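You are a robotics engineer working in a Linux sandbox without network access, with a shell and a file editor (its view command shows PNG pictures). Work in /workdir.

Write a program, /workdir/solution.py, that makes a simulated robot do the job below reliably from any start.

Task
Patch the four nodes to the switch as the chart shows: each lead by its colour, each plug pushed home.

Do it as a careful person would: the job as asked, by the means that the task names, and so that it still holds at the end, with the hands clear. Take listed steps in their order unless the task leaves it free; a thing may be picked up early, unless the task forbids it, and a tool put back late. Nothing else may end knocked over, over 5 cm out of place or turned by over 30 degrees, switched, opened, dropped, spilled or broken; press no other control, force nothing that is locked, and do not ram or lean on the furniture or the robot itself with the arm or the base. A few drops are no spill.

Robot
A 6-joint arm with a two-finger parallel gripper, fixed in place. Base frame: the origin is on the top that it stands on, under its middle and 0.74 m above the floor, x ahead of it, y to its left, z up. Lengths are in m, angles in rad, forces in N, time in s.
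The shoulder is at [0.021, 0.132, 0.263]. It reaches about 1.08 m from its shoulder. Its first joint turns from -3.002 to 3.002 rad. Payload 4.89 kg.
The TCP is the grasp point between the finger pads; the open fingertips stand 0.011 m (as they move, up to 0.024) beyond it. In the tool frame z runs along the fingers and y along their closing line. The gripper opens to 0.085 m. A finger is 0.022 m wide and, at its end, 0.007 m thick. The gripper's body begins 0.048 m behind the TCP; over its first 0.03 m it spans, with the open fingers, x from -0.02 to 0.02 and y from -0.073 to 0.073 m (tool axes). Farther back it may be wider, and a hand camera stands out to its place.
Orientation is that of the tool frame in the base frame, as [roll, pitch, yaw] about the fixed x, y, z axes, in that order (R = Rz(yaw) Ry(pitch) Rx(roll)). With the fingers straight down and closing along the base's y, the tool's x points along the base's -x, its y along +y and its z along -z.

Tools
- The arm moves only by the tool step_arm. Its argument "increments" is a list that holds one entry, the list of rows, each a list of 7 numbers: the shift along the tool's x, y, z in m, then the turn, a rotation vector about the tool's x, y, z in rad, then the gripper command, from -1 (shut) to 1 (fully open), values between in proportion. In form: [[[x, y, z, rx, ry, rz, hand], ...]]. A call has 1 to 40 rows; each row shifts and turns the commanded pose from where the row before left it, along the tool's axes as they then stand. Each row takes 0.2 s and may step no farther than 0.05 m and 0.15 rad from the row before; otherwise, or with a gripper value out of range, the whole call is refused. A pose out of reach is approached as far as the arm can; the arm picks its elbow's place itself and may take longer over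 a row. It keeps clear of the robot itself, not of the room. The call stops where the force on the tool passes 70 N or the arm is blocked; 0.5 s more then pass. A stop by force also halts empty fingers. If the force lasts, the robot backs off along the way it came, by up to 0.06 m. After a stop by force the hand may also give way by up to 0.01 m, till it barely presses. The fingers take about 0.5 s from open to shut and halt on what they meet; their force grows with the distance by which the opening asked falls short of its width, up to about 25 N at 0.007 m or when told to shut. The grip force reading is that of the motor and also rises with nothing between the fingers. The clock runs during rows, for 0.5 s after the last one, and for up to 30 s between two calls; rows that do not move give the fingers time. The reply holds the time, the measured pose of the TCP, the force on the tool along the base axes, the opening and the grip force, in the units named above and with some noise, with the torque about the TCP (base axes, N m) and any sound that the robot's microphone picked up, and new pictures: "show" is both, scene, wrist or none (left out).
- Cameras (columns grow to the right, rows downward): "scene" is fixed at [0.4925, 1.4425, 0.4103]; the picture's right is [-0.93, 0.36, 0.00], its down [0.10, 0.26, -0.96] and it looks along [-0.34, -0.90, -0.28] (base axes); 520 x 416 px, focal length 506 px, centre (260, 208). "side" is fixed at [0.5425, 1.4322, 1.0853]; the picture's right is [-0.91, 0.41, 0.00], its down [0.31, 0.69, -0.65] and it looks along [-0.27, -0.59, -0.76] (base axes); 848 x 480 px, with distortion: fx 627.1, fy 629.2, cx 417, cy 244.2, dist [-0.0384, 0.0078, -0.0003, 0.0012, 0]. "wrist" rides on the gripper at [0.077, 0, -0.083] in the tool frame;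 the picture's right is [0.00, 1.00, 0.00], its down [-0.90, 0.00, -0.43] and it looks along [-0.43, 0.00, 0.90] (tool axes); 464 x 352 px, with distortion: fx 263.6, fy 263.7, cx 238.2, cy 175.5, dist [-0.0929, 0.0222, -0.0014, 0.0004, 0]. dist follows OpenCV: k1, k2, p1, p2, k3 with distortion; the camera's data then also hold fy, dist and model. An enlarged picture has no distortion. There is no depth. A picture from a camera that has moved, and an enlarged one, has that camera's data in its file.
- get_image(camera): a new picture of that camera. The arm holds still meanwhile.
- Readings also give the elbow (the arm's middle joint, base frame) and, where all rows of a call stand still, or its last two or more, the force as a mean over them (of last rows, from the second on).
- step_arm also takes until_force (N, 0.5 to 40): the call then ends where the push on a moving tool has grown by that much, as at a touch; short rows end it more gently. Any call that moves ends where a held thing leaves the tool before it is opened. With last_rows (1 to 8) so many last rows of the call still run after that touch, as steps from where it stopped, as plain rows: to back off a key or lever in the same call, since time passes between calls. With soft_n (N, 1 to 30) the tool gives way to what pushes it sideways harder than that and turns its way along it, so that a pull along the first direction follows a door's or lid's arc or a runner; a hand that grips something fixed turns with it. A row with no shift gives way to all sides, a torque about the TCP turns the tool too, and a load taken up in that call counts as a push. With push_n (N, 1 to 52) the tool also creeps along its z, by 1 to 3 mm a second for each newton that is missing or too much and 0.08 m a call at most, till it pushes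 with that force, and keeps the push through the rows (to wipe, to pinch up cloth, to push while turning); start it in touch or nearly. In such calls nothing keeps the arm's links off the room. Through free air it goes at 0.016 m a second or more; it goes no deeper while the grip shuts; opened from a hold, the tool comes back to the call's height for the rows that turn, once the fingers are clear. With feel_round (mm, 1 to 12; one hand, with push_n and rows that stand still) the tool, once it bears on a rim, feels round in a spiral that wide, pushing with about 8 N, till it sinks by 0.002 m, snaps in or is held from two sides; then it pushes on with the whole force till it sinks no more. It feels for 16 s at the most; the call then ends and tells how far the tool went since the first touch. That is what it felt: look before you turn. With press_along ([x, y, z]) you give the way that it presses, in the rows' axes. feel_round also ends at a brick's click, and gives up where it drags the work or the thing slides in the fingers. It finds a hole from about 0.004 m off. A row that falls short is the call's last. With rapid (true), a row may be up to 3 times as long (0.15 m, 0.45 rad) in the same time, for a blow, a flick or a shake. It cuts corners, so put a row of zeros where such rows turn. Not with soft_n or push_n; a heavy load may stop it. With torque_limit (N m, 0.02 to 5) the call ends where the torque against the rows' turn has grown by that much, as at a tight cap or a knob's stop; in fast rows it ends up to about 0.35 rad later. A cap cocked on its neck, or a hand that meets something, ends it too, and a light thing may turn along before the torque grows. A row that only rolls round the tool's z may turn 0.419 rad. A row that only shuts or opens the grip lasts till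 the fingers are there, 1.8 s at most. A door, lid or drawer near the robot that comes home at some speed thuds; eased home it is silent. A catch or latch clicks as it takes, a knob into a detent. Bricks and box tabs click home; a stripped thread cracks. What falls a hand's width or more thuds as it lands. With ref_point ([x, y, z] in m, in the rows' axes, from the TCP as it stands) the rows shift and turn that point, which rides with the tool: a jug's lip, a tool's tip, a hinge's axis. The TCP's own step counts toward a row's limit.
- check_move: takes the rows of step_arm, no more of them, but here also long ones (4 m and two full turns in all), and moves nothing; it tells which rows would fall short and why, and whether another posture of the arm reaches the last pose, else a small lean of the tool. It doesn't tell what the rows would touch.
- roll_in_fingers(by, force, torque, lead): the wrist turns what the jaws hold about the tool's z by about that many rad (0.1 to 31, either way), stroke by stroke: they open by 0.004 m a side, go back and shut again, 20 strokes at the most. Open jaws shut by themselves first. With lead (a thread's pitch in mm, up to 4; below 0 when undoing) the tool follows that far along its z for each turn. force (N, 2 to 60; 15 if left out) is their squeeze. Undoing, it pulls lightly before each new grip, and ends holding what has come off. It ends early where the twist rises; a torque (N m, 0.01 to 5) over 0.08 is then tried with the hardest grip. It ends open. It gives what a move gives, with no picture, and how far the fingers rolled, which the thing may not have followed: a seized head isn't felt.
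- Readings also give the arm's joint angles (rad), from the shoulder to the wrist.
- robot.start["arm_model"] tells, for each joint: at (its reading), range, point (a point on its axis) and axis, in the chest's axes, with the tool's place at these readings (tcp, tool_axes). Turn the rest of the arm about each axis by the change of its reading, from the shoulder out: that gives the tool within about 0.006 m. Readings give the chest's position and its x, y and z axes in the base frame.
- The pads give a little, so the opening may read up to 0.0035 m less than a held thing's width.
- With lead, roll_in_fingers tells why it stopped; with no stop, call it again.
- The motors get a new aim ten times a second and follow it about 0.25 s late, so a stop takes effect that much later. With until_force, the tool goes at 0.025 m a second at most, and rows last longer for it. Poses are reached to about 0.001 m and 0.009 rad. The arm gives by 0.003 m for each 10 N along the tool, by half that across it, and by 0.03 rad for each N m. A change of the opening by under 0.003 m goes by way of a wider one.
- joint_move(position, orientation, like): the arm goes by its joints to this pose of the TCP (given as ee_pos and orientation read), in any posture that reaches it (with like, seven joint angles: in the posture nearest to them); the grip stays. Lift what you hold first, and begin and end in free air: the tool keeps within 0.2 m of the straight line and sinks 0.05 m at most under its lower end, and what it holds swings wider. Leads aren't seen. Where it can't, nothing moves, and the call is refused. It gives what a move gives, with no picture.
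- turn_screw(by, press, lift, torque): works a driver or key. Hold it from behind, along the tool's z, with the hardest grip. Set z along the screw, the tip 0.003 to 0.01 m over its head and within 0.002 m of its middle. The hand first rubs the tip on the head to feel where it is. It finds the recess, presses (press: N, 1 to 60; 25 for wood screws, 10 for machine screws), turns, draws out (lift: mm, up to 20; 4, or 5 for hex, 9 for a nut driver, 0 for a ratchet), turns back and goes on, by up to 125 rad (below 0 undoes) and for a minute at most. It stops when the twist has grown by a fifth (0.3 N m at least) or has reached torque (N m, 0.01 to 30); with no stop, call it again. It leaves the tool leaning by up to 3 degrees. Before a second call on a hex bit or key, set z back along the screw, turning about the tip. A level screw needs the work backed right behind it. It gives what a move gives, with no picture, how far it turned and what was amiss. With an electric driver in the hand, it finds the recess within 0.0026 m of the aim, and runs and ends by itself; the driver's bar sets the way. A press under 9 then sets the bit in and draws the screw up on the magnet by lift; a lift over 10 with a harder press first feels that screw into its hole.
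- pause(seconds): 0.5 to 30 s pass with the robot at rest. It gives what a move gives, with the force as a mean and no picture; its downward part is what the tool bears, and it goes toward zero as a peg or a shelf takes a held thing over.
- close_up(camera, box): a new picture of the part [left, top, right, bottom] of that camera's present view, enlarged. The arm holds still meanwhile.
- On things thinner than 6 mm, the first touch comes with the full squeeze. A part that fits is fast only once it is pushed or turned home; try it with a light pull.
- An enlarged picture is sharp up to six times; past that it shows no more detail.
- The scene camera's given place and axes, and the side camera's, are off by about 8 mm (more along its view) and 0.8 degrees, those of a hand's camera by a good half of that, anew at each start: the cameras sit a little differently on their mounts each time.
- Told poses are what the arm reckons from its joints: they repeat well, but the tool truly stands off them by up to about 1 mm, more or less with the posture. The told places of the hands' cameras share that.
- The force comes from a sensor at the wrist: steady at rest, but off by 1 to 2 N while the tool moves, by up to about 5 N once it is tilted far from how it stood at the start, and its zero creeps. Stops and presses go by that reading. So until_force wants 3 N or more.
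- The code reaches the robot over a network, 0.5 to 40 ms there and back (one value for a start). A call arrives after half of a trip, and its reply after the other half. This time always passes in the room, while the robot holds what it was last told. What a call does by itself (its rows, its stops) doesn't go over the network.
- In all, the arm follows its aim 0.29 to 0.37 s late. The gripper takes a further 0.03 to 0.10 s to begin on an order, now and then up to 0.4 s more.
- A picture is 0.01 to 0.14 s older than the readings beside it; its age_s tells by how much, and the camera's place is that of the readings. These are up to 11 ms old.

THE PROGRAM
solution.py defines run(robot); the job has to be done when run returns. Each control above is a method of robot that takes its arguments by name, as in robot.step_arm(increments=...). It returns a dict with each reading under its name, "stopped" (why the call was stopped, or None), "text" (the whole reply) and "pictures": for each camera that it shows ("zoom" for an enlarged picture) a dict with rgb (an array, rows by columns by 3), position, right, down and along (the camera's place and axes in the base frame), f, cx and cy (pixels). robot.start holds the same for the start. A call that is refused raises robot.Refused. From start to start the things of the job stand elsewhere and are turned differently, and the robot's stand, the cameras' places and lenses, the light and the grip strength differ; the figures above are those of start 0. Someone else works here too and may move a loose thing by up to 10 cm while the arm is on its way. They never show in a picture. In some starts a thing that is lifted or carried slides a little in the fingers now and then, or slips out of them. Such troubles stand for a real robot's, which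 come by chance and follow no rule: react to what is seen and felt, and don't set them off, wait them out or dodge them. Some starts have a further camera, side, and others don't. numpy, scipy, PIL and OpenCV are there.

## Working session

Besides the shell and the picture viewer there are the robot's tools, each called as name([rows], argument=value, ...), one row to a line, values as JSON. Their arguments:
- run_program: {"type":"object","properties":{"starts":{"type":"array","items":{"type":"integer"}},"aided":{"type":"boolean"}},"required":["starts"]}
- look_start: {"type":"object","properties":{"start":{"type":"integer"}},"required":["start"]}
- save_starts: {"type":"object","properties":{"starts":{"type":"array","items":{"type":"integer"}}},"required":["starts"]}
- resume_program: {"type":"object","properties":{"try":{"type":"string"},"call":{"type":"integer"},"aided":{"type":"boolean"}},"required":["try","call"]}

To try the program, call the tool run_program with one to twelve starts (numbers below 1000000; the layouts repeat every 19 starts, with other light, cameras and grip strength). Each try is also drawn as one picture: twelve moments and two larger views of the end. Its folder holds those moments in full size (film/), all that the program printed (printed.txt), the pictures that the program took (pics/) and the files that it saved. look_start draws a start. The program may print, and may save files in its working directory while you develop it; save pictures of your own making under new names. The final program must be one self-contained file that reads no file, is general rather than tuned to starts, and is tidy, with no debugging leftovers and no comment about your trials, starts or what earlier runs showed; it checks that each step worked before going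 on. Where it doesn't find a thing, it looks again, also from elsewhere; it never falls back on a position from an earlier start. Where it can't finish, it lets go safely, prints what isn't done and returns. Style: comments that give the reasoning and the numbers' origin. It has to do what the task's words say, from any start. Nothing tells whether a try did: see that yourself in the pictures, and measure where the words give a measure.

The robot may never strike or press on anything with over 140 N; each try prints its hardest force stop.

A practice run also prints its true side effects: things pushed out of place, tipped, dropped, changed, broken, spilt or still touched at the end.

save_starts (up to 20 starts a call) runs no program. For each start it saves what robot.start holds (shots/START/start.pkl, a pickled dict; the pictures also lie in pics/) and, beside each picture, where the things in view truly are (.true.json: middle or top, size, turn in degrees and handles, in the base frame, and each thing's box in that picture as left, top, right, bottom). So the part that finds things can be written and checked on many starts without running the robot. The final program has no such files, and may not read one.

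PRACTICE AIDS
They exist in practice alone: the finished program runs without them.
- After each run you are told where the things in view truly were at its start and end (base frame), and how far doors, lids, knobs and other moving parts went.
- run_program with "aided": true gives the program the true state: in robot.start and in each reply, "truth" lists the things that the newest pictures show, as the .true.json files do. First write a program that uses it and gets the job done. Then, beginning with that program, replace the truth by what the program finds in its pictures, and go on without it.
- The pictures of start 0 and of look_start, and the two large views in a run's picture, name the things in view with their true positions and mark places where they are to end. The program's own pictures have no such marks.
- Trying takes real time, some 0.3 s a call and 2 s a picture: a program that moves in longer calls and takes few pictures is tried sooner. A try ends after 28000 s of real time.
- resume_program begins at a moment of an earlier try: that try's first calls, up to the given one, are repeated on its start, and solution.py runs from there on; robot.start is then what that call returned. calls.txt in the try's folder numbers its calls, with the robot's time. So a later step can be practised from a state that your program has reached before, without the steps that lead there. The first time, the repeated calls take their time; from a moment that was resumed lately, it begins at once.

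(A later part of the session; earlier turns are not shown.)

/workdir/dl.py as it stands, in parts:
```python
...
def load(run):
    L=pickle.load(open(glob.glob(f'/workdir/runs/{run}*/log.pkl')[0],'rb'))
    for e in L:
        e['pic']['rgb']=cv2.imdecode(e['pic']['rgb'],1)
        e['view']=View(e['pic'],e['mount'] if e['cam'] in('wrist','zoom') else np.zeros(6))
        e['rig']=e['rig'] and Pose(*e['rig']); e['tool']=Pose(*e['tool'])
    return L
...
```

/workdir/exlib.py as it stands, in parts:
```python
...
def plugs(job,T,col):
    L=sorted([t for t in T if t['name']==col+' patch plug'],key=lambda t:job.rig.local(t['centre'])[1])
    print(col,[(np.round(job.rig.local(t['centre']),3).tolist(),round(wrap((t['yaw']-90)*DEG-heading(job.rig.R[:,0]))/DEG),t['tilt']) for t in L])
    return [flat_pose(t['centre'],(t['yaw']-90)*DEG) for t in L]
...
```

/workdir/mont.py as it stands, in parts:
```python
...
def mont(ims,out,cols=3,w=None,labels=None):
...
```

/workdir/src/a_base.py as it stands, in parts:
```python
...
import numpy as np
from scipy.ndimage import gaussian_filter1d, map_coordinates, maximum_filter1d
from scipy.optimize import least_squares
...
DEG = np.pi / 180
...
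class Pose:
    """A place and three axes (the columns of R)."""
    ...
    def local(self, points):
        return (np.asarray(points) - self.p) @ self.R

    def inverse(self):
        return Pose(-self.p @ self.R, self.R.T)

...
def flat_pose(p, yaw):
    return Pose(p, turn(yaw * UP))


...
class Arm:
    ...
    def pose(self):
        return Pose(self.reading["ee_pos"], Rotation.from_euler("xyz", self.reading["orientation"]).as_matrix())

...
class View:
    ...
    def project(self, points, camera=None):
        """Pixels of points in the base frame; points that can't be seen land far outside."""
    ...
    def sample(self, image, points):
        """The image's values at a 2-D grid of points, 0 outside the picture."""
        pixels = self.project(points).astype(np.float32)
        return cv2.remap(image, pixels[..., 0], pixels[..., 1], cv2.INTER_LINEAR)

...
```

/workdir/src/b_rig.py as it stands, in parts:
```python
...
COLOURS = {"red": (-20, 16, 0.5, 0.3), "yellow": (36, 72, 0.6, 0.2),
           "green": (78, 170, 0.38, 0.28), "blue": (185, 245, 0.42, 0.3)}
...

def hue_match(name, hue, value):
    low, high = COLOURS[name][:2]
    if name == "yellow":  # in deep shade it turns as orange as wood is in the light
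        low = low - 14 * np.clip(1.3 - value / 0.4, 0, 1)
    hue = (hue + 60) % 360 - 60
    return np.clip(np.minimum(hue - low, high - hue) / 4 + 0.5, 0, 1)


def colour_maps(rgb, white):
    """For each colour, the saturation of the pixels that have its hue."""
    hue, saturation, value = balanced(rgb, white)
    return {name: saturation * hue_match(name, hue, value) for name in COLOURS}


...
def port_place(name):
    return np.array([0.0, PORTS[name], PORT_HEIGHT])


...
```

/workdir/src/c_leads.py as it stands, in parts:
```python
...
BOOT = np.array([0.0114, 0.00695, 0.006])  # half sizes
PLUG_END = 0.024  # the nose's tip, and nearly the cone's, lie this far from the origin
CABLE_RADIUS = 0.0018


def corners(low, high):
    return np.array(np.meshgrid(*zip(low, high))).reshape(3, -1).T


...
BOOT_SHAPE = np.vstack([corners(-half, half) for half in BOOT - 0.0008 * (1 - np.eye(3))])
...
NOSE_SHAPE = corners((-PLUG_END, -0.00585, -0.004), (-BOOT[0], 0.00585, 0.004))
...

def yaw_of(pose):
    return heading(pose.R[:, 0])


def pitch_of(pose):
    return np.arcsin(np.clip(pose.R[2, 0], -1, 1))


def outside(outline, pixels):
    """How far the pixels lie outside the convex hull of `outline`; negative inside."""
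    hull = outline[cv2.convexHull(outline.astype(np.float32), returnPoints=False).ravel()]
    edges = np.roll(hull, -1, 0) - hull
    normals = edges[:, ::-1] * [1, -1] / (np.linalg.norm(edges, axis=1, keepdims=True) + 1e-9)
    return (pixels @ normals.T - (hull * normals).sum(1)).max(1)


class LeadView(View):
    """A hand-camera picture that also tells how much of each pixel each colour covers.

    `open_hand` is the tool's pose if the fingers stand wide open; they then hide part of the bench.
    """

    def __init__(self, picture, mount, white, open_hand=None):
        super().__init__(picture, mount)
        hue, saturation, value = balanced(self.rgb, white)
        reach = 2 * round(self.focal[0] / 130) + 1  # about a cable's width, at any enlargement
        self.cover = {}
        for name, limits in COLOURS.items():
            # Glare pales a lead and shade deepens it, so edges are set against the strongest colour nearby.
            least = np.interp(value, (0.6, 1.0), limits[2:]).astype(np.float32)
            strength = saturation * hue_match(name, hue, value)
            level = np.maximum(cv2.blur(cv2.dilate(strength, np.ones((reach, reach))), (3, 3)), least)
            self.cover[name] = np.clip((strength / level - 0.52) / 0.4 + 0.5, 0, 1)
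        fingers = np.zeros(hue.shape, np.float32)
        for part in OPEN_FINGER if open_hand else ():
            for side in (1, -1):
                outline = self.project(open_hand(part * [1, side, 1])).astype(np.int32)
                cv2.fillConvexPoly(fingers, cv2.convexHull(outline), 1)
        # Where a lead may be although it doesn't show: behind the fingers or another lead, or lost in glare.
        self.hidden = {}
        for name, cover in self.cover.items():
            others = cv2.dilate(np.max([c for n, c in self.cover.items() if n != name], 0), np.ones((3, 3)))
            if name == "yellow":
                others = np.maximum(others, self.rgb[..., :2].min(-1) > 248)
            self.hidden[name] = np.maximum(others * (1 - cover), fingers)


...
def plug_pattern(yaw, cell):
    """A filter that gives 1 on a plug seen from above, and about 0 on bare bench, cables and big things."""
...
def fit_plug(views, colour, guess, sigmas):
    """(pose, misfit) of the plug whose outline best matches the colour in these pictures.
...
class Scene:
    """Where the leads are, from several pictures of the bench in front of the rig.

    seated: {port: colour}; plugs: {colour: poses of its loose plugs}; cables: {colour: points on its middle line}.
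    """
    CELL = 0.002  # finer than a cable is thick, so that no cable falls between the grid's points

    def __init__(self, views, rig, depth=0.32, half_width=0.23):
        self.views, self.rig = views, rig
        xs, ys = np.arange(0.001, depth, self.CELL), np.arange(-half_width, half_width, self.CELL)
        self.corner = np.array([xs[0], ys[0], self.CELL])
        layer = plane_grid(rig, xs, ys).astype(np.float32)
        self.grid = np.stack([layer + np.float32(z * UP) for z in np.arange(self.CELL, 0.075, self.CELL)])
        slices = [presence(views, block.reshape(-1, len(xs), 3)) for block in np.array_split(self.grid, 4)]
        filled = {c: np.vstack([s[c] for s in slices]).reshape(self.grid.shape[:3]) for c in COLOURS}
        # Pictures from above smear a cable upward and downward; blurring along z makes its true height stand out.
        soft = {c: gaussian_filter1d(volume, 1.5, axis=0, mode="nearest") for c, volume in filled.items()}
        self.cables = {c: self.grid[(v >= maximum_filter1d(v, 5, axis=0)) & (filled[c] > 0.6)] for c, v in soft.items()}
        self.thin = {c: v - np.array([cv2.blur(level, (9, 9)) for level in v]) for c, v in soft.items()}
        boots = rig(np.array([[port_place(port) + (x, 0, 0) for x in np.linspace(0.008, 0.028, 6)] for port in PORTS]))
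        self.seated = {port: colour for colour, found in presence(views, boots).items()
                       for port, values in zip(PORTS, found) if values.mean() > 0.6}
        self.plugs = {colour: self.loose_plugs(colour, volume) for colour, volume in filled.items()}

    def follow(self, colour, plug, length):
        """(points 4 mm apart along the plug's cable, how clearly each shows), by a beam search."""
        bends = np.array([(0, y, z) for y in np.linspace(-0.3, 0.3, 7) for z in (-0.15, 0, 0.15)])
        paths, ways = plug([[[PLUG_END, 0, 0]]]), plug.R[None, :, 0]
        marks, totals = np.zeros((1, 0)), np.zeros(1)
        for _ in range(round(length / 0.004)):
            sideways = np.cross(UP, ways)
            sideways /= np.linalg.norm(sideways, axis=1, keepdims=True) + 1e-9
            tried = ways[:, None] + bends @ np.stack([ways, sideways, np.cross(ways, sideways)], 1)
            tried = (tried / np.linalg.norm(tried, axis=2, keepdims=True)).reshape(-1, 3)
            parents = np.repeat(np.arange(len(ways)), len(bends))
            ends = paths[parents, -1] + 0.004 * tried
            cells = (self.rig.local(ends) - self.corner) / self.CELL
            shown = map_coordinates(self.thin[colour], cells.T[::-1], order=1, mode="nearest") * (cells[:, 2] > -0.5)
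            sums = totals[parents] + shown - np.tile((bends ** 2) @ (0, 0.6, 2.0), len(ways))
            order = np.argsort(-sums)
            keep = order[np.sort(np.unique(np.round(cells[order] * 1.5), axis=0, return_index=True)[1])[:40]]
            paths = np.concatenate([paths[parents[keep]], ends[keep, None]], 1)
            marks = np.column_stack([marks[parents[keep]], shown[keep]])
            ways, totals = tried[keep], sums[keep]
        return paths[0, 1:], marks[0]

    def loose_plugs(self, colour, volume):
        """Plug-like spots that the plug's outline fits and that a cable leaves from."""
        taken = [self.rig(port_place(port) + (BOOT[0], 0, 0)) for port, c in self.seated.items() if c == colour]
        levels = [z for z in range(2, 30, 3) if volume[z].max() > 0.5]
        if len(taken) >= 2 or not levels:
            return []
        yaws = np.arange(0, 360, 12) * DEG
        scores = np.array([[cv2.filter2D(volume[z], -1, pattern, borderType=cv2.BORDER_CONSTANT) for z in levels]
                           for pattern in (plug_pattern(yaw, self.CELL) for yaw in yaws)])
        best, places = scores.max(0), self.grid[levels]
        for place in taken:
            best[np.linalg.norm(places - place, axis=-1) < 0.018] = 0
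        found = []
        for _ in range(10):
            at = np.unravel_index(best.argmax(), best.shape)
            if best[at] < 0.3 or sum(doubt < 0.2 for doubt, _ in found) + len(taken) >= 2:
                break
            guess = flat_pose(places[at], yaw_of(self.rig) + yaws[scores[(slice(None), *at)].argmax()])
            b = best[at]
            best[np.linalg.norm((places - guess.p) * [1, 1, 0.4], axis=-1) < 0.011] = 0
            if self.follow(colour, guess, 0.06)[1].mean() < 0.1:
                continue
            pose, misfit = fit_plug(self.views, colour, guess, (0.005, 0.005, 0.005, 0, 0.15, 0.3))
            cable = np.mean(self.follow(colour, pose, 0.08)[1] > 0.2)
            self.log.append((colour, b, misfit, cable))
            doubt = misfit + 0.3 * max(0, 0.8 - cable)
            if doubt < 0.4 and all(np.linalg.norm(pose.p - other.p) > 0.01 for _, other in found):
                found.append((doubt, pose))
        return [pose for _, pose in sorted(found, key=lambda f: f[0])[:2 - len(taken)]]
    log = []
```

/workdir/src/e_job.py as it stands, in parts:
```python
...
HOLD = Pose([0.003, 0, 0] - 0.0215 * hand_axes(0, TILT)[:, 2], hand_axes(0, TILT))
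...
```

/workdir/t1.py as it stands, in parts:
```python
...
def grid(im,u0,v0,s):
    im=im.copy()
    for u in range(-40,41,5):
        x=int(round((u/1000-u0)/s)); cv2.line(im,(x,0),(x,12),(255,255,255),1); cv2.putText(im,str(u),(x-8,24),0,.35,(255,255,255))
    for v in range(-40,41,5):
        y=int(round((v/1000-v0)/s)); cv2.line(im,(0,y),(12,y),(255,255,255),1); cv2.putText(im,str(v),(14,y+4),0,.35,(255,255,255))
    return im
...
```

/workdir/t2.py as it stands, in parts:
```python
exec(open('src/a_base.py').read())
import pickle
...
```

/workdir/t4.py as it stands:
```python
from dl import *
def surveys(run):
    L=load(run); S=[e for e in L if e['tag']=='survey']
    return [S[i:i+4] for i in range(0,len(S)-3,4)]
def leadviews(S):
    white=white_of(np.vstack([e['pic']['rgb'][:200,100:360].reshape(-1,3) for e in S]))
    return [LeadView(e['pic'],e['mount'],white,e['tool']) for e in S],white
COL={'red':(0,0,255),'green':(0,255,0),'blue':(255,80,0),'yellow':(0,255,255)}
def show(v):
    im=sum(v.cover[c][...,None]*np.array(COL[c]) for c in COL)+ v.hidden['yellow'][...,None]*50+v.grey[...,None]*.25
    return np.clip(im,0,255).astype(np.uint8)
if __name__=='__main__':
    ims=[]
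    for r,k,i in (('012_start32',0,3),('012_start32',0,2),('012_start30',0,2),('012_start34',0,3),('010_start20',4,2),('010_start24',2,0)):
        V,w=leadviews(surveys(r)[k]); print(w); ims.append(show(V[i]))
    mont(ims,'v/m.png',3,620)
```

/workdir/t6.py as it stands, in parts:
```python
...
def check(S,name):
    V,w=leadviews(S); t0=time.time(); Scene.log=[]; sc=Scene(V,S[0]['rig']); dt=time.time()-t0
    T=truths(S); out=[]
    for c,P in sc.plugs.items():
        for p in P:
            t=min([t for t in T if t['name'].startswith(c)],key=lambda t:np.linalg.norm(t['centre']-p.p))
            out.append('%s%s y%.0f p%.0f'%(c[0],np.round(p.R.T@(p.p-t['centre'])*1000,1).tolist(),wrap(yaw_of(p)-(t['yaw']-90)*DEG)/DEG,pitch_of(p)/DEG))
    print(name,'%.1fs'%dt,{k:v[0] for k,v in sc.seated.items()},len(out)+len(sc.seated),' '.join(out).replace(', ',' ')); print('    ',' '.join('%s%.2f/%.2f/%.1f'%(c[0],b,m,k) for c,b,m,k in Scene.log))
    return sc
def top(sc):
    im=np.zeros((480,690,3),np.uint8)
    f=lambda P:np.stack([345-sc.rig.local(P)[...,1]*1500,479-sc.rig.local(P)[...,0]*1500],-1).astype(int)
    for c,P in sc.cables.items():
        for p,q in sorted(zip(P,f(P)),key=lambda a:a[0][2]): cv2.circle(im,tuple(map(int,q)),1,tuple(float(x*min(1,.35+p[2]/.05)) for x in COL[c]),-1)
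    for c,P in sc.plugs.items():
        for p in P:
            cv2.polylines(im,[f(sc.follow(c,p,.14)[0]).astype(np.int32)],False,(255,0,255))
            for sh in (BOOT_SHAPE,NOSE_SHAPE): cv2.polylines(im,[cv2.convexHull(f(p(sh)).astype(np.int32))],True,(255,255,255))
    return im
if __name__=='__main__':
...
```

View /workdir/v/m.png

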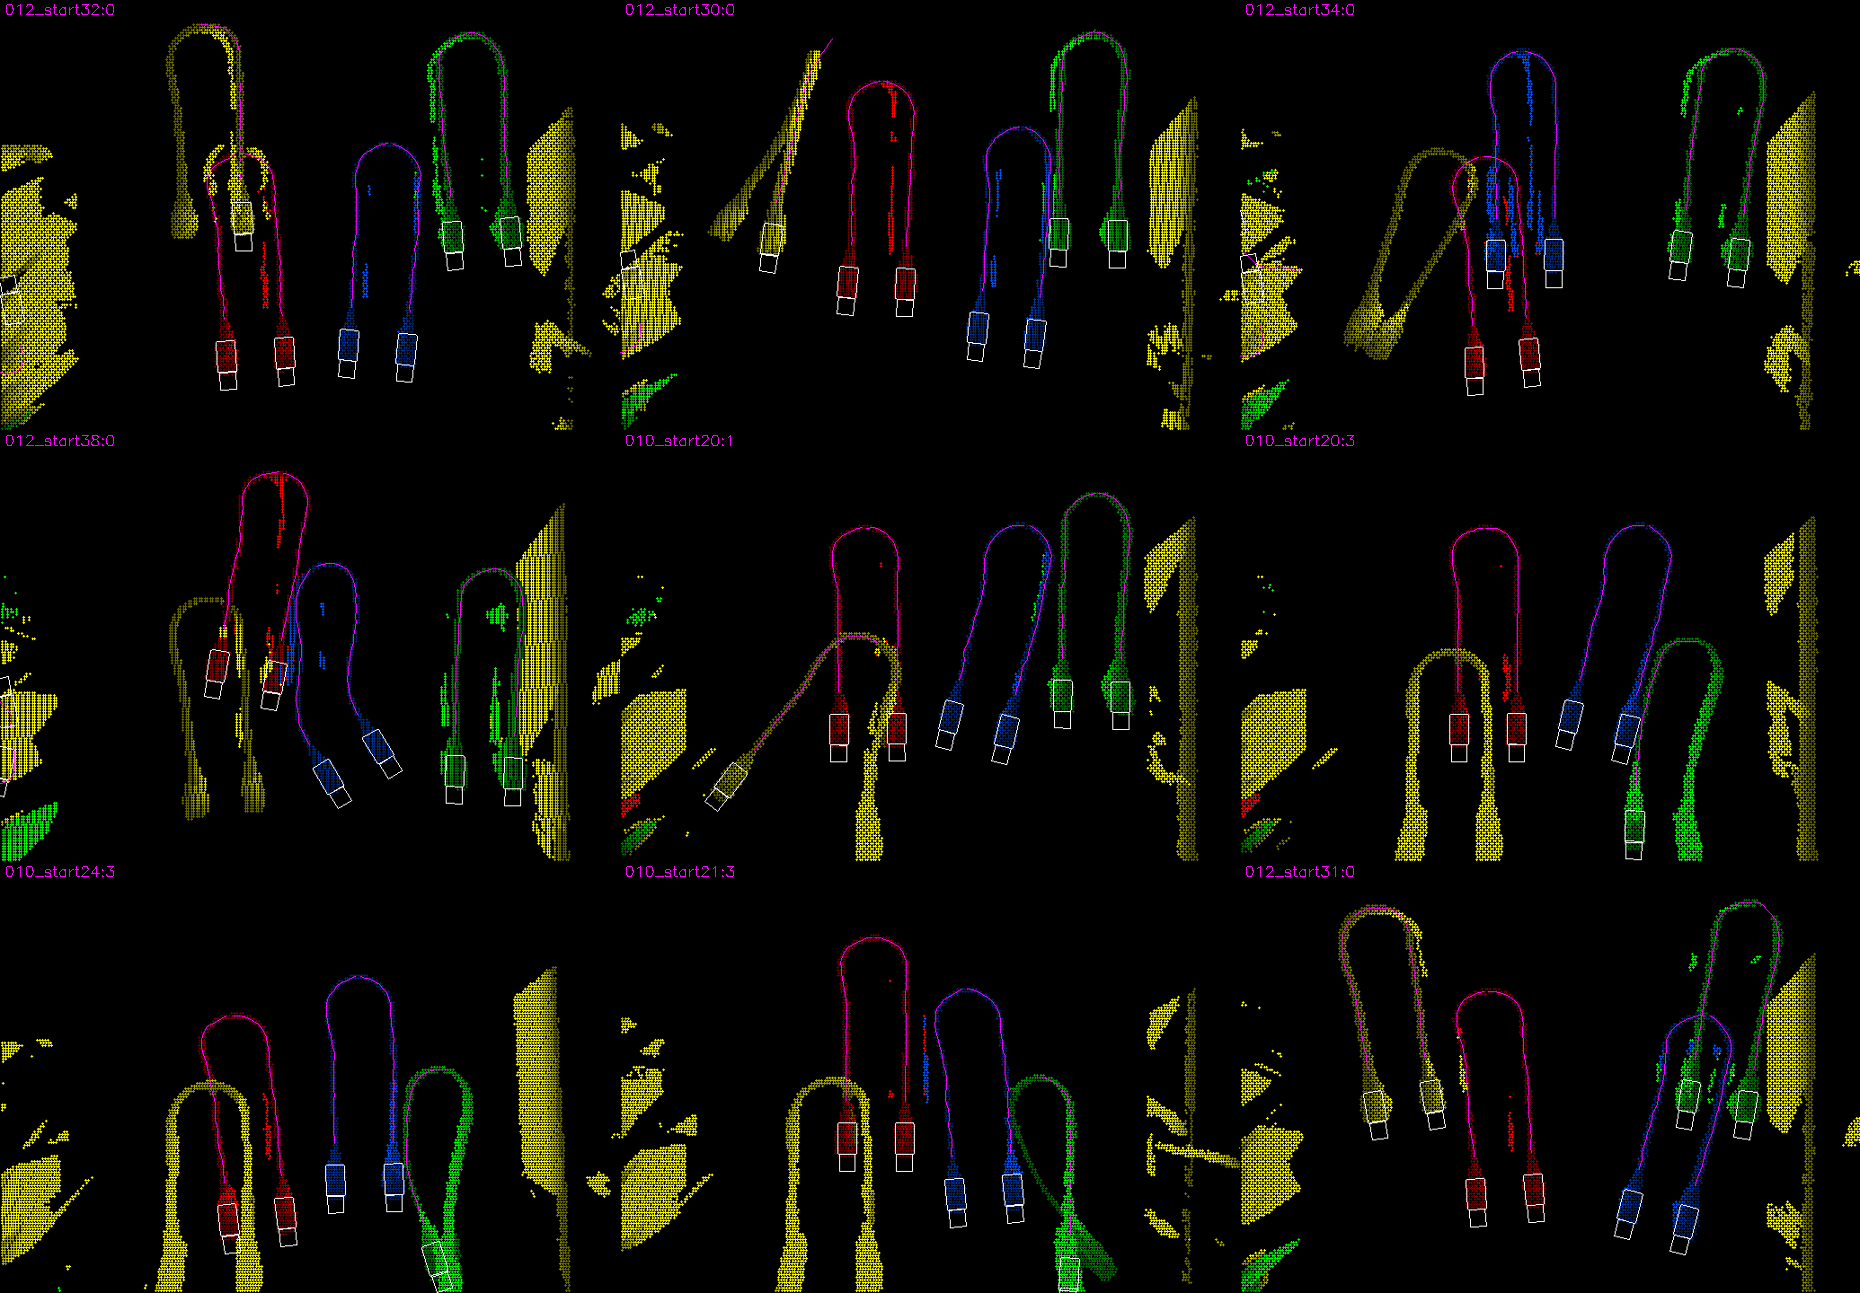

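```bash
cd /workdir && python3 - <<'EOF'
s=open('src/b_rig.py').read()
a=s.index('def hue_match'); b=s.index('def colour_maps')
s=s[:a]+'''def hue_match(name, hue, value, slack=0):
    low, high = COLOURS[name][:2]
    if name == "yellow":  # it turns orange in the shade, and wood turns yellow in glare
        low = low + np.interp(value, (0.2, 0.5, 0.9, 1.0), (-4, 0, 1, 5)).astype(np.float32)
    hue = (hue + 60) % 360 - 60
    return np.clip((np.minimum(hue - low, high - hue) + slack) / 4 + 0.5, 0, 1)


'''+s[b:]
open('src/b_rig.py','w').write(s)
s=open('src/c_leads.py').read()
s=s.replace('''    `open_hand` is the tool's pose if the fingers stand wide open; they then hide part of the bench.
    """

    def __init__(self, picture, mount, white, open_hand=None):''','''    `open_hand` is the tool's pose if the fingers stand wide open; they then hide part of the bench.
    `slack` (degrees) widens the hues, for a plug that lies in the deep shade between the fingers.
    """

    def __init__(self, picture, mount, white, open_hand=None, slack=0):''').replace("hue_match(name, hue, value)","hue_match(name, hue, value, slack)")
s=s.replace('''        # Where a lead may be although''','''        self.bare = ((saturation < 0.33) & (value > 0.15) & (fingers == 0)).astype(np.float32)
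        self.free = 1 - fingers
        # Where a lead may be although''')
s=s.replace('''        self.cables = {c: self.grid[(v >= maximum_filter1d(v, 5, axis=0)) & (filled[c] > 0.6)] for c, v in soft.items()}
''','')
s=s.replace('''        self.plugs = {colour: self.loose_plugs(colour, volume) for colour, volume in filled.items()}
''','''        # Other things show as patches, wider than any plug, where no picture sees plain grey bench.
        covered = sum(view.sample(view.bare, layer) for view in views) < 0.5
        covered &= sum(view.sample(view.free, layer) for view in views) > 0.5
        self.clutter = cv2.morphologyEx(covered.astype(np.uint8), cv2.MORPH_OPEN, np.ones((11, 11))) > 0
        self.plugs = {colour: self.loose_plugs(colour, volume) for colour, volume in filled.items()}
        ends = [(colour, plug) for colour, plugs in self.plugs.items() for plug in plugs]
        ends += [(colour, seat(rig, port)) for port, colour in self.seated.items()]
        self.ends = [(colour, plug, self.cable_of(colour, plug)) for colour, plug in ends]

    def cable_of(self, colour, plug):
        """The plug's half of the cable, as far as it shows."""
        points, shown = self.follow(colour, plug, 0.55 * CABLE_LENGTH)
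        return points[:1 + max(np.flatnonzero(shown > 0.2), default=0)]
''')
s=s.replace("taken = [self.rig(port_place(port) + (BOOT[0], 0, 0)) for port, c in self.seated.items() if c == colour]","taken = [seat(self.rig, port).p for port, c in self.seated.items() if c == colour]")
s=s.replace("best, places = scores.max(0), self.grid[levels]","best, places = scores.max(0) * (1 - 0.5 * self.clutter), self.grid[levels]")
s=s.replace('''            cable = np.mean(self.follow(colour, pose, 0.08)[1] > 0.2)
            self.log.append((colour, b, misfit, cable))
            doubt = misfit + 0.3 * max(0, 0.8 - cable)
            if doubt < 0.4 and all(np.linalg.norm(pose.p - other.p) > 0.01 for _, other in found):''','''            cable = np.mean(self.follow(colour, pose, 0.1)[1])
            self.log.append((colour, b, misfit, cable))
            doubt = misfit + max(0, 0.4 - cable) + 0.2 * self.clutter[at[1:]]
            if doubt < 0.45 and all(np.linalg.norm(pose.p - p) > 0.01 for p in taken + [other.p for _, other in found]):''')
s=s.replace("CABLE_RADIUS = 0.0018\n","CABLE_RADIUS, CABLE_LENGTH = 0.0018, 0.27\n")
s=s.replace('''def yaw_of(pose):''','''def seat(rig, port):
    """The pose of a plug that is home in this port."""
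    return rig * Pose(port_place(port) + (BOOT[0], 0, 0))


def yaw_of(pose):''')
s=s.replace("seated: {port: colour}; plugs: {colour: poses of its loose plugs}; cables: {colour: points on its middle line}.","seated: {port: colour}; plugs: {colour: poses of its loose plugs}; ends: [(colour, plug, points of its cable)].")
open('src/c_leads.py','w').write(s)
s=open('src/a_base.py').read().replace(', maximum_filter1d','')
open('src/a_base.py','w').write(s)
s=open('t6.py').read()
a=s.index("    for c,P in sc.cables"); b=s.index("    return im")
s=s[:a]+'''    for q in f(sc.grid[0][sc.clutter]): cv2.circle(im,tuple(map(int,q)),2,(60,60,60),-1)
    for c,p,P in sc.ends:
        for x,q in zip(P,f(P)): cv2.circle(im,tuple(map(int,q)),2,tuple(float(k*min(1,.35+x[2]/.05)) for k in COL[c]),-1)
        for sh in (BOOT_SHAPE,NOSE_SHAPE): cv2.polylines(im,[cv2.convexHull(f(p(sh)).astype(np.int32))],True,COL[c])
'''+s[b:]
s=s.replace("for c,b,m,k in Scene.log","for c,b,m,k in Scene.log if c=='yellow' or m>.13").replace('/%.1f\'%(c[0],b','/%.2f\'%(c[0],b')
s=s.replace("out.append('%s%s","(np.linalg.norm(p.p-t['centre'])>.003 or c=='yellow') and out.append('%s%s").replace("len(out)+len(sc.seated)","len(sc.ends)")
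open('t6.py','w').write(s)
EOF
python3 t6.py 012_start32:0 012_start30:0 012_start34:0 012_start38:0 010_start20:1 010_start20:3 010_start24:3 010_start21:3 012_start37:0
cat > t8.py <<'EOF'
from t6 import *
for run in ('010_start20','010_start21','010_start24','011_start22'):
    L=load(run); V,w=leadviews([e for e in L if e['tag']=='survey'][:4])
    for i,e in enumerate(L):
        if e['tag'][:4] in('grip','hove') and e['cam']=='zoom' and e['opening']>.01:
            v=LeadView(e['pic'],e['mount'],w,slack=10); g=e['tool']*HOLD.inverse()
            T=[t for t in e['truth'] if 'plug' in t['name']]
            t=min(T,key=lambda t:np.linalg.norm(g.p-t['centre'])); col=t['name'].split()[0]
            p,m=fit_plug([v],col,g,(.005,.0005,.005,0,.2,0.01)); print(run,col,e['tag'],(g.local(p.p)*1000).round(1),round((pitch_of(p)-pitch_of(g))/DEG,1),round(m,3),'true',(g.local(t['centre'])*1000).round(1),t['tilt'], 'bench',round((e['rig'].p[2]+.006-g.p[2])*1000,1) if e['tag']=='gripped' else '')
EOF
python3 t8.py
```

```text
012_start32:0 4.7s {} 8 y[-17.8 138.0 20.4] y-3 p-21 y[1.9 1.4 1.1] y-1 p-4
     y0.85/0.19/0.63 y0.84/0.27/0.60 y0.70/0.07/0.02 y0.61/0.29/0.02 y0.54/0.10/0.49
012_start30:0 5.0s {} 8 y[-94.6 25.0 32.6] y-85 p3 y[1.0 -0.4 1.7] y90 p2
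     y0.80/0.18/0.52 y0.75/0.26/0.53 y0.64/0.33/0.40 y0.61/0.11/0.04 y0.59/0.45/0.24 y0.58/0.35/0.46 y0.56/0.26/0.54 y0.55/0.11/0.37
012_start34:0 3.8s {} 8 y[1.2 2.6 3.0] y-2 p-3 y[1.4 2.2 1.8] y0 p-1 b[1.6 2.5 1.3] y-1 p2
     y0.72/0.16/0.59 y0.72/0.14/0.59
012_start38:0 3.6s {} 8 y[1.3 1.1 1.8] y0 p-2 y[1.4 1.2 2.2] y-1 p-3
     y0.88/0.11/0.62 y0.86/0.12/0.65
010_start20:1 3.3s {'4': 'y'} 8 y[1.6 0.1 -0.2] y-0 p-2
     y0.92/0.09/0.59
010_start20:3 2.5s {'4': 'y', 'C': 'y', 'B': 'g'} 8 g[2.9 0.7 1.6] y1 p5 b[2.8 0.8 1.9] y1 p-1
     
010_start24:3 2.5s {'4': 'y', 'C': 'y', 'B': 'g'} 8 b[0.7 0.5 3.2] y1 p-3
     
010_start21:3 3.0s {'4': 'y', 'C': 'y', 'B': 'g'} 8 g[3.2 -0.7 1.1] y2 p0 b[2.3 -1.2 2.3] y1 p-4 b[2.3 -1.5 1.3] y1 p-2
     g0.75/0.19/0.54
012_start37:0 3.3s {} 8 y[-0.3 0.1 0.6] y-1 p-1 y[-0.3 -0.2 0.8] y-0 p-2
     y0.88/0.09/0.61 y0.82/0.09/0.57
010_start20 yellow gripped [-5.5  0.8 -5.7] -2.9 0.17 true [-1.1  0.  -0.1] 90 bench -0.6
010_start20 yellow hover4 [1.9 0.8 1.1] -0.4 0.12 true [-1.2  0.4  0.5] 90 bench 
010_start20 yellow gripped [-1.1  0.9 -1.8] 3.0 0.181 true [-0.7  0.1  0.3] 90 bench -0.2
010_start20 yellow hoverC [2.1 0.8 1.3] 1.2 0.2 true [-1.5  0.1  0.1] 90 bench 
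010_start20 green gripped [-0.4  0.8 -0.6] -2.3 0.076 true [-1.2  0.6  0.3] 90 bench -0.2
010_start20 green hoverB [-1.9  0.7 -1.6] -4.5 0.054 true [-1.6 -0.1  0.4] 90 bench 
010_start20 green gripped [-1.3  0.7  0.5] -1.6 0.132 true [-2.1  0.6  1.3] 90 bench 0.8
010_start20 green hover1 [-2.   0.7 -0.2] -3.9 0.049 true [-2.1 -0.1  1.2] 90 bench 
010_start21 yellow gripped [ 1.  -0.3 -1.9] 2.1 0.151 true [ 0.2 -0.  -0.6] 90 bench -0.8
010_start21 yellow hover4 [ 2.9 -0.5  1.1] 1.5 0.137 true [-0.2 -0.  -0.2] 90 bench 
010_start21 yellow gripped [ 7.9 -0.6  4.6] 1.1 0.209 true [-0.8  0.5  0.1] 90 bench -0.1
010_start21 yellow hoverC [ 2.9 -0.4  2.2] 2.4 0.148 true [-0.2 -0.1  0.2] 90 bench 
010_start21 green gripped [ 0.1 -0.6  1.4] 1.3 0.107 true [-2.4 -0.4  0.4] 90 bench 0.2
010_start21 green hoverB [ 1.3 -0.9  2.5] 0.6 0.08 true [-2.5  0.2  0.6] 90 bench 
010_start24 yellow gripped [8.7 0.2 6.4] 8.0 0.297 true [-0.1  0.2 -0.3] 91 bench 0.5
010_start24 yellow hover4 [3.1 0.1 2.7] -0.3 0.185 true [-0.9 -0.  -0.4] 95 bench 
010_start24 yellow gripped [ 0.3 -0.6  0.6] 4.3 0.182 true [ 0.1 -0.5 -0.3] 90 bench 0.5
010_start24 yellow hoverC [ 2.2 -0.   2. ] 1.6 0.175 true [ 0.8  0.3 -0.2] 90 bench 
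010_start24 green gripped [ 2.2 -0.1  2.8] 2.3 0.15 true [0.3 0.8 0.1] 90 bench 1.0
010_start24 green hoverB [-1.7  0.2 -0.5] -4.0 0.135 true [0.2 0.6 1.1] 90 bench 
010_start24 green gripped [10.4  1.3  7.5] 24.0 0.252 true [-1.6  3.6 -3. ] 90 bench -2.1
011_start22 green gripped [-5.   0.9 -3. ] 3.8 0.168 true [ 0.3 -0.1  0.3] 90 bench 0.4
011_start22 blue gripped [-1.7  0.7 -0.6] -1.8 0.217 true [ 0.1  0.3 -0.2] 90 bench -0.1
011_start22 red gripped [5.7 1.3 3.9] 6.5 0.181 true [-0.9 -0.5 -0.8] 90 bench -0.7
011_start22 yellow gripped [-4.4  1.3 -3. ] 7.8 0.121 true [-2.1 -0.4 -0.9] 90 bench -0.8
```

```bash
cd /workdir && cat > t8.py <<'EOF'
from t6 import *
ims=[]
for run in ('010_start20','010_start21','010_start24','011_start22'):
    L=load(run); V,w=leadviews([e for e in L if e['tag']=='survey'][:4])
    for i,e in enumerate(L):
        if e['tag'][:4] in('grip','hove') and e['cam']=='zoom' and e['opening']>.01:
            v=LeadView(e['pic'],e['mount'],w,slack=10); g=e['tool']*HOLD.inverse()
            T=[t for t in e['truth'] if 'plug' in t['name']]
            t=min(T,key=lambda t:np.linalg.norm(g.p-t['centre'])); col=t['name'].split()[0]
            pix=np.mgrid[0:352,0:464][::-1].reshape(2,-1).T
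            for s in(1,-1):
                pad=v.project(g(corners((-.016,s*.0052,-.006),(.013,s*.012,.006))))
                v.hidden[col]=np.maximum(v.hidden[col],(outside(pad,pix)<0).reshape(352,464))
            p,m=fit_plug([v],col,g,(.005,.0005,.005,0,.2,0)); print(run,col,e['tag'],(g.local(p.p)*1000).round(1),round((pitch_of(p)-pitch_of(g))/DEG,1),round(m,3),'true',(g.local(t['centre'])*1000).round(1),t['tilt'])
            im=np.clip(bgr(e)**.7*6,0,255).astype(np.uint8); cs,_=cv2.findContours((v.cover[col]>.5).astype(np.uint8),cv2.RETR_LIST,1); cv2.drawContours(im,cs,-1,(255,0,255))
            ims.append(im[40:320,150:320])
mont(ims[:24],'v/m.png',12,156)
EOF
python3 t8.py
```

```text
Traceback (most recent call last):
  File "/workdir/t8.py", line 13, in <module>
    v.hidden[col]=np.maximum(v.hidden[col],(outside(pad,pix)<0).reshape(352,464))
                  ~~~~~~~~~~^^^^^^^^^^^^^^^^^^^^^^^^^^^^^^^^^^^^^^^^^^^^^^^^^^^^^
ValueError: operands could not be broadcast together with shapes (354,464) (352,464) 
```

View /workdir/v/m.png

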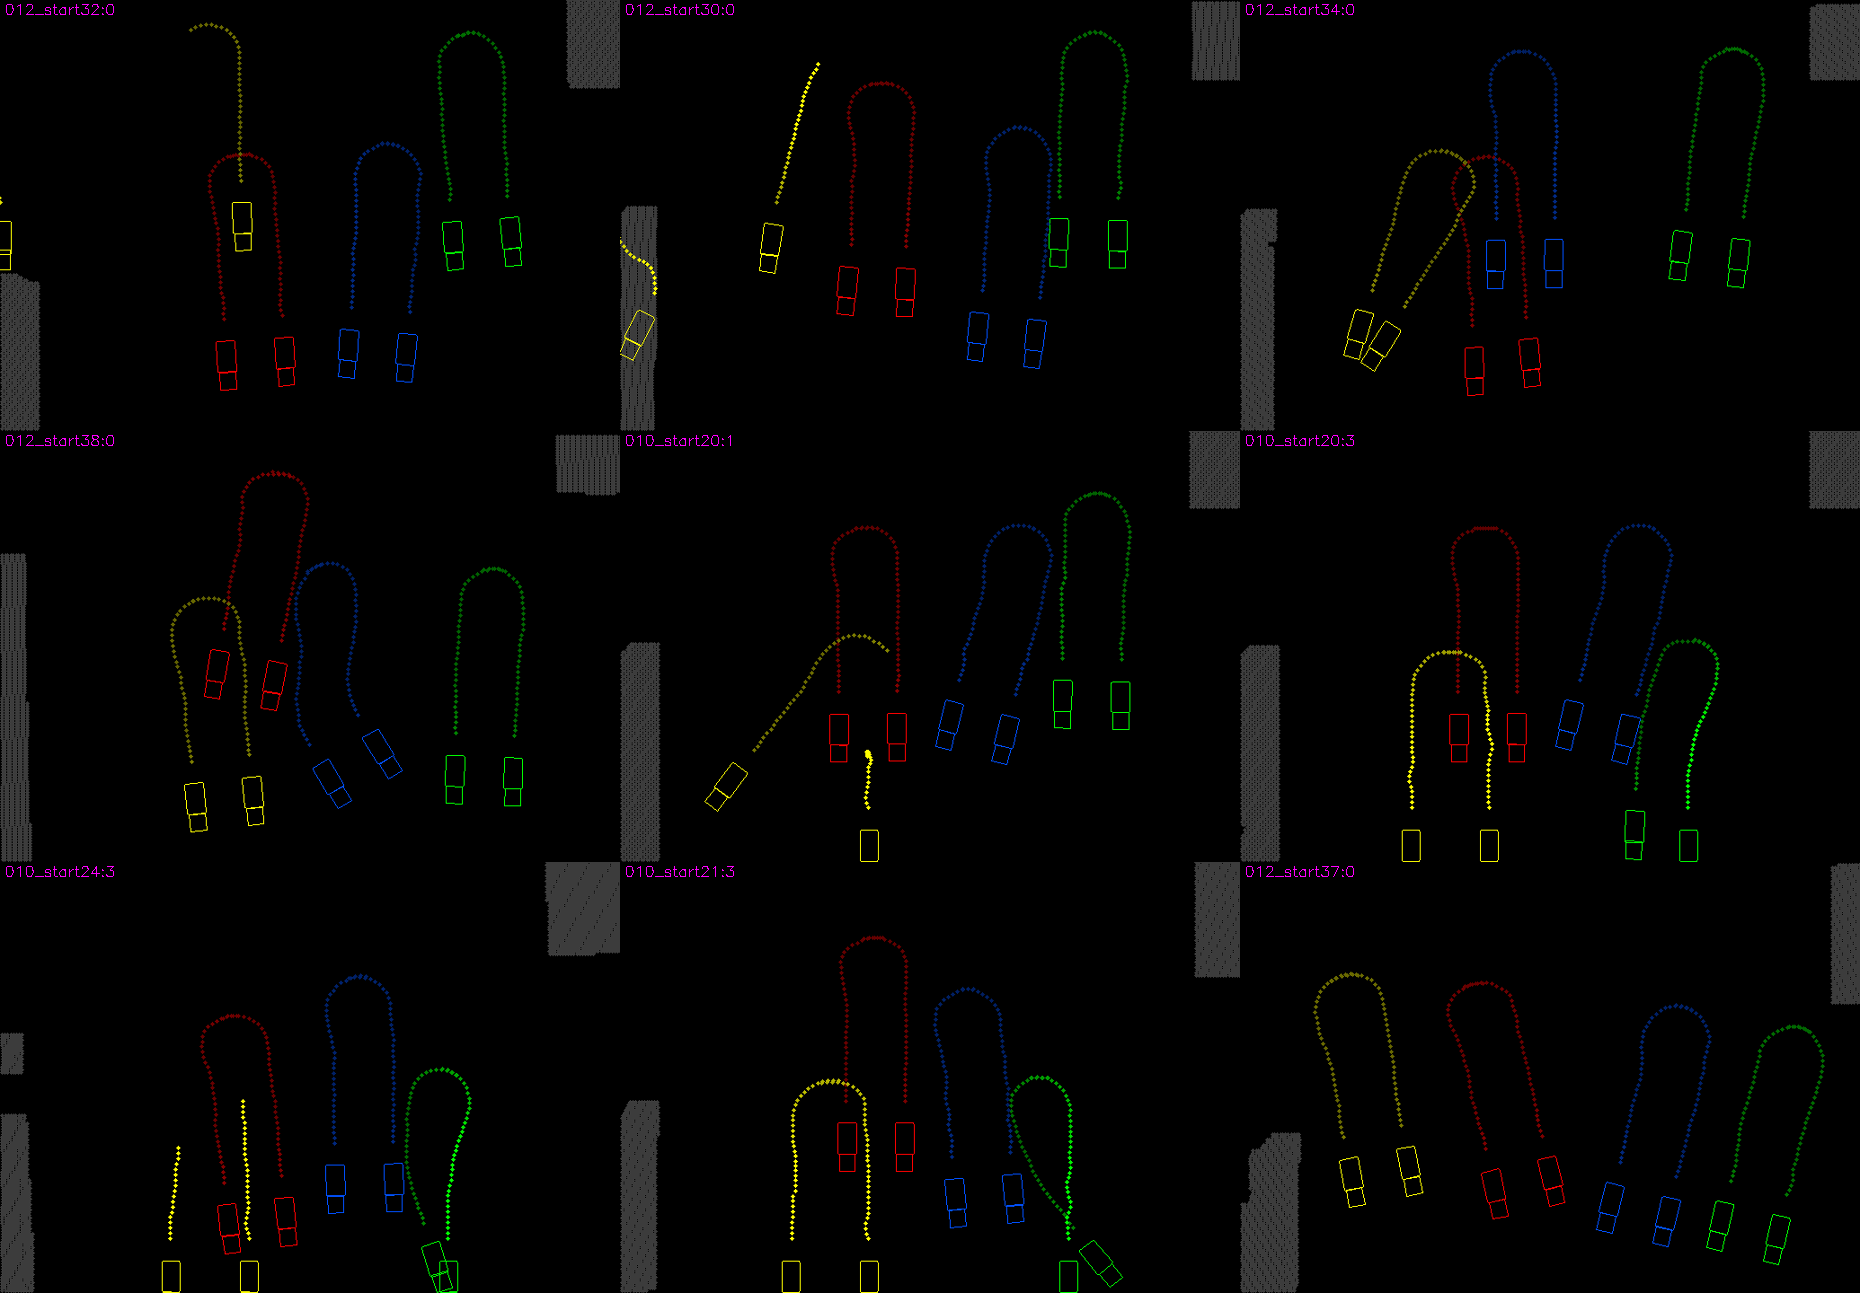

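```bash
cd /workdir && python3 - <<'EOF'
s=open('src/c_leads.py').read()
a=s.index("    def follow(self"); b=s.index("    log = []")
s=s[:a]+'''    def follow(self, colour, plug, length):
        """(points 4 mm apart along the plug's cable, how clearly each shows), by a beam search."""
        bends = np.array([(left, up) for left in np.linspace(-0.3, 0.3, 7) for up in (-0.15, 0, 0.15)])
        paths, ways = plug([[[PLUG_END, 0, 0]]]), np.array([[yaw_of(plug), pitch_of(plug)]])
        marks, totals = np.zeros((1, 0)), np.zeros(1)
        for _ in range(round(length / 0.004)):
            parents = np.repeat(np.arange(len(ways)), len(bends))
            yaw, pitch = (ways[:, None] + bends).reshape(-1, 2).T
            pitch = np.clip(pitch, -0.8, 0.8)
            level = np.cos(pitch)
            ends = paths[parents, -1] + 0.004 * np.column_stack([level * np.cos(yaw), level * np.sin(yaw), np.sin(pitch)])
            cells = (self.rig.local(ends) - self.corner) / self.CELL
            shown = map_coordinates(self.thin[colour], cells.T[::-1], order=1, mode="nearest")
            shown[(cells[:, 2] < -0.5) | (cells[:, :2] < 0).any(1) | (cells[:, 1::-1] > self.clutter.shape).any(1)] = 0
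            sums = totals[parents] + shown * level ** 2 - np.tile(bends ** 2 @ (0.6, 2.0), len(ways))
            order = np.argsort(-sums)
            kinds = np.round(np.column_stack([cells, yaw * 5, pitch * 3])[order]) @ 300.0 ** np.arange(5)
            keep = order[np.sort(np.unique(kinds, return_index=True)[1])[:150]]
            paths = np.concatenate([paths[parents[keep]], ends[keep, None]], 1)
            marks = np.column_stack([marks[parents[keep]], shown[keep]])
            ways, totals = np.column_stack([yaw, pitch])[keep], sums[keep]
        return paths[0, 1:], marks[0]

    def loose_plugs(self, colour, volume):
        """Plug-like spots that the plug's outline fits and that a cable leaves from."""
        seats = [seat(self.rig, port) for port, c in self.seated.items() if c == colour]
        levels = [z for z in range(2, 30, 3) if volume[z].max() > 0.5]
        if len(seats) >= 2 or not levels:
            return []
        yaws = np.arange(0, 360, 12) * DEG
        scores = np.array([[cv2.filter2D(volume[z], -1, pattern, borderType=cv2.BORDER_CONSTANT) for z in levels]
                           for pattern in (plug_pattern(yaw, self.CELL) for yaw in yaws)])
        best, places = scores.max(0) * (1 - 0.4 * self.clutter), self.grid[levels]
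        for plug in seats:
            best[np.linalg.norm(places - plug.p, axis=-1) < 0.018] = 0
        # Each find has a merit: about 1.3 for a plug in plain view, and under 1 for a look-alike.
        found = [(9, plug, self.cable_of(colour, plug)) for plug in seats]
        for _ in range(8):
            at = np.unravel_index(best.argmax(), best.shape)
            score = best[at]
            if score < 0.3 or sum(merit > 1.1 for merit, _, _ in found) >= 2:
                break
            guess = flat_pose(places[at], yaw_of(self.rig) + yaws[scores[(slice(None), *at)].argmax()])
            best[np.linalg.norm((places - guess.p) * [1, 1, 0.4], axis=-1) < 0.011] = 0
            pose, misfit = fit_plug(self.views, colour, guess, (0.005, 0.005, 0.005, 0, 0.15, 0.3))
            if misfit > 0.4 or any(np.linalg.norm(pose.p - other.p) < 0.01 for _, other, _ in found):
                continue
            cable, shown = self.follow(colour, pose, 0.55 * CABLE_LENGTH)
            joined = any(np.linalg.norm(other[-8:] - cable[-4], axis=1).min() < 0.01 for _, _, other in found)
            found.append((score + min(shown[:25].mean(), 0.5) - misfit + 0.2 * joined, pose, cable))
            self.log.append((colour, score, misfit, found[-1][0]))
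        return [pose for merit, pose, _ in sorted(found, key=lambda f: -f[0])[len(seats):2] if merit > 0.8]
'''+s[b:]
s=s.replace("self.bare = ((saturation < 0.33) & (value > 0.15) & (fingers == 0)).astype(np.float32)\n        self.free = 1 - fingers","grey = (saturation < np.interp(value, (0.4, 0.9), (0.3, 0.18))) & (value > 0.12)\n        self.bare = np.where(grey, 1, -1) * (1 - fingers)  # 1 is plain bench, -1 something else")
s=s.replace('''        # Other things show as patches, wider than any plug, where no picture sees plain grey bench.
        covered = sum(view.sample(view.bare, layer) for view in views) < 0.5
        covered &= sum(view.sample(view.free, layer) for view in views) > 0.5
''','''        # Other things show as patches, wider than any plug, where most pictures don't see the grey bench.
        covered = sum(view.sample(view.bare, layer) for view in views) < -0.5
''')
open('src/c_leads.py','w').write(s)
s=open('t8.py').read().replace("pix=np.mgrid[0:352,0:464]","H,W=v.rgb.shape[:2]; pix=np.mgrid[0:H,0:W]").replace("reshape(352,464)","reshape(H,W)").replace("v/m.png","v/m2.png")
open('t8.py','w').write(s)
EOF
python3 t6.py 012_start32:0 012_start30:0 012_start34:0  010_start20:1 010_start24:3 010_start21:3 ; python3 t8.py
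```

```text
012_start32:0 3.7s {} 8 y[1.4 1.6 2.9] y-1 p-7 y[1.9 1.4 1.1] y-1 p-4
     y0.85/0.19/1.16 y0.84/0.27/1.28
012_start30:0 4.9s {} 8 y[1.0 -0.4 1.7] y90 p2 y[1.7 -0.2 2.6] y-91 p-5
     y0.80/0.18/1.12 y0.75/0.26/0.99 y0.58/0.35/0.55 y0.55/0.11/0.54 y0.52/0.12/0.43
012_start34:0 5.3s {} 8 y[1.2 2.6 3.0] y-2 p-3 y[1.4 2.2 1.8] y0 p-1 b[1.6 2.5 1.3] y-1 p2
     y0.72/0.16/1.06 y0.72/0.14/1.28 y0.59/0.33/0.77 y0.57/0.11/0.48 y0.51/0.35/0.66 y0.51/0.28/0.92 y0.50/0.21/0.29 y0.49/0.24/0.95
010_start20:1 3.4s {'4': 'y'} 8 y[1.6 0.1 -0.2] y-0 p-2
     y0.92/0.09/1.53
010_start24:3 2.7s {'4': 'y', 'C': 'y', 'B': 'g'} 8 b[0.7 0.5 3.2] y1 p-3
     
010_start21:3 3.2s {'4': 'y', 'C': 'y', 'B': 'g'} 8 g[3.2 -0.7 1.1] y2 p0 b[2.3 -1.2 2.3] y1 p-4 b[2.3 -1.5 1.3] y1 p-2
     g0.75/0.19/1.26
010_start20 yellow gripped [-0.4  2.1 -1.9] -0.9 0.078 true [-1.1  0.  -0.1] 90
010_start20 yellow hover4 [3.1 0.8 2. ] -0.2 0.004 true [-1.2  0.4  0.5] 90
010_start20 yellow gripped [-1.5  2.3 -2.7] -1.9 0.073 true [-0.7  0.1  0.3] 90
010_start20 yellow hoverC [3.3 0.8 2.1] 0.4 0.008 true [-1.5  0.1  0.1] 90
010_start20 green gripped [4.4 1.  3.1] 1.2 0.006 true [-1.2  0.6  0.3] 90
010_start20 green hoverB [3.3 0.7 2.5] 0.2 0.01 true [-1.6 -0.1  0.4] 90
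010_start20 green gripped [3.6 1.  4.2] 0.6 0.014 true [-2.1  0.6  1.3] 90
010_start20 green hover1 [3.8 0.8 4.2] 0.9 0.007 true [-2.1 -0.1  1.2] 90
010_start21 yellow gripped [-7.3  1.7 -9.5] -20.0 0.075 true [ 0.2 -0.  -0.6] 90
010_start21 yellow hover4 [ 3.2 -0.1  1.3] 0.2 0.007 true [-0.2 -0.  -0.2] 90
010_start21 yellow gripped [14.4  0.3 10.1] 6.8 0.219 true [-0.8  0.5  0.1] 90
010_start21 yellow hoverC [ 3.7 -0.2  2.8] 0.7 0.019 true [-0.2 -0.1  0.2] 90
010_start21 green gripped [ 1.8 -0.5  2.8] 1.2 0.003 true [-2.4 -0.4  0.4] 90
010_start21 green hoverB [ 0.  -1.   1.5] -0.6 0.01 true [-2.5  0.2  0.6] 90
010_start24 yellow gripped [7.7 0.9 6.3] 4.5 0.079 true [-0.1  0.2 -0.3] 91
010_start24 yellow hover4 [2.  0.5 1.7] -4.9 0.007 true [-0.9 -0.  -0.4] 95
010_start24 yellow gripped [2.  0.4 1.8] 0.4 0.029 true [ 0.1 -0.5 -0.3] 90
010_start24 yellow hoverC [2.3 0.2 2.1] -0.6 0.006 true [ 0.8  0.3 -0.2] 90
010_start24 green gripped [1.8 0.7 2.4] -0.2 0.007 true [0.3 0.8 0.1] 90
010_start24 green hoverB [0.6 1.7 3.6] -18.6 0.203 true [0.2 0.6 1.1] 90
010_start24 green gripped [ 0.8  4.  -0.7] -0.0 0.206 true [-1.6  3.6 -3. ] 90
011_start22 green gripped [1.1 0.1 1.7] -0.7 0.01 true [ 0.3 -0.1  0.3] 90
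011_start22 blue gripped [2.6 0.6 2.7] 0.8 0.066 true [ 0.1  0.3 -0.2] 90
011_start22 red gripped [4.5 1.1 3. ] 5.8 0.048 true [-0.9 -0.5 -0.8] 90
011_start22 yellow gripped [4.6 0.8 3.5] 3.1 0.034 true [-2.1 -0.4 -0.9] 90
```

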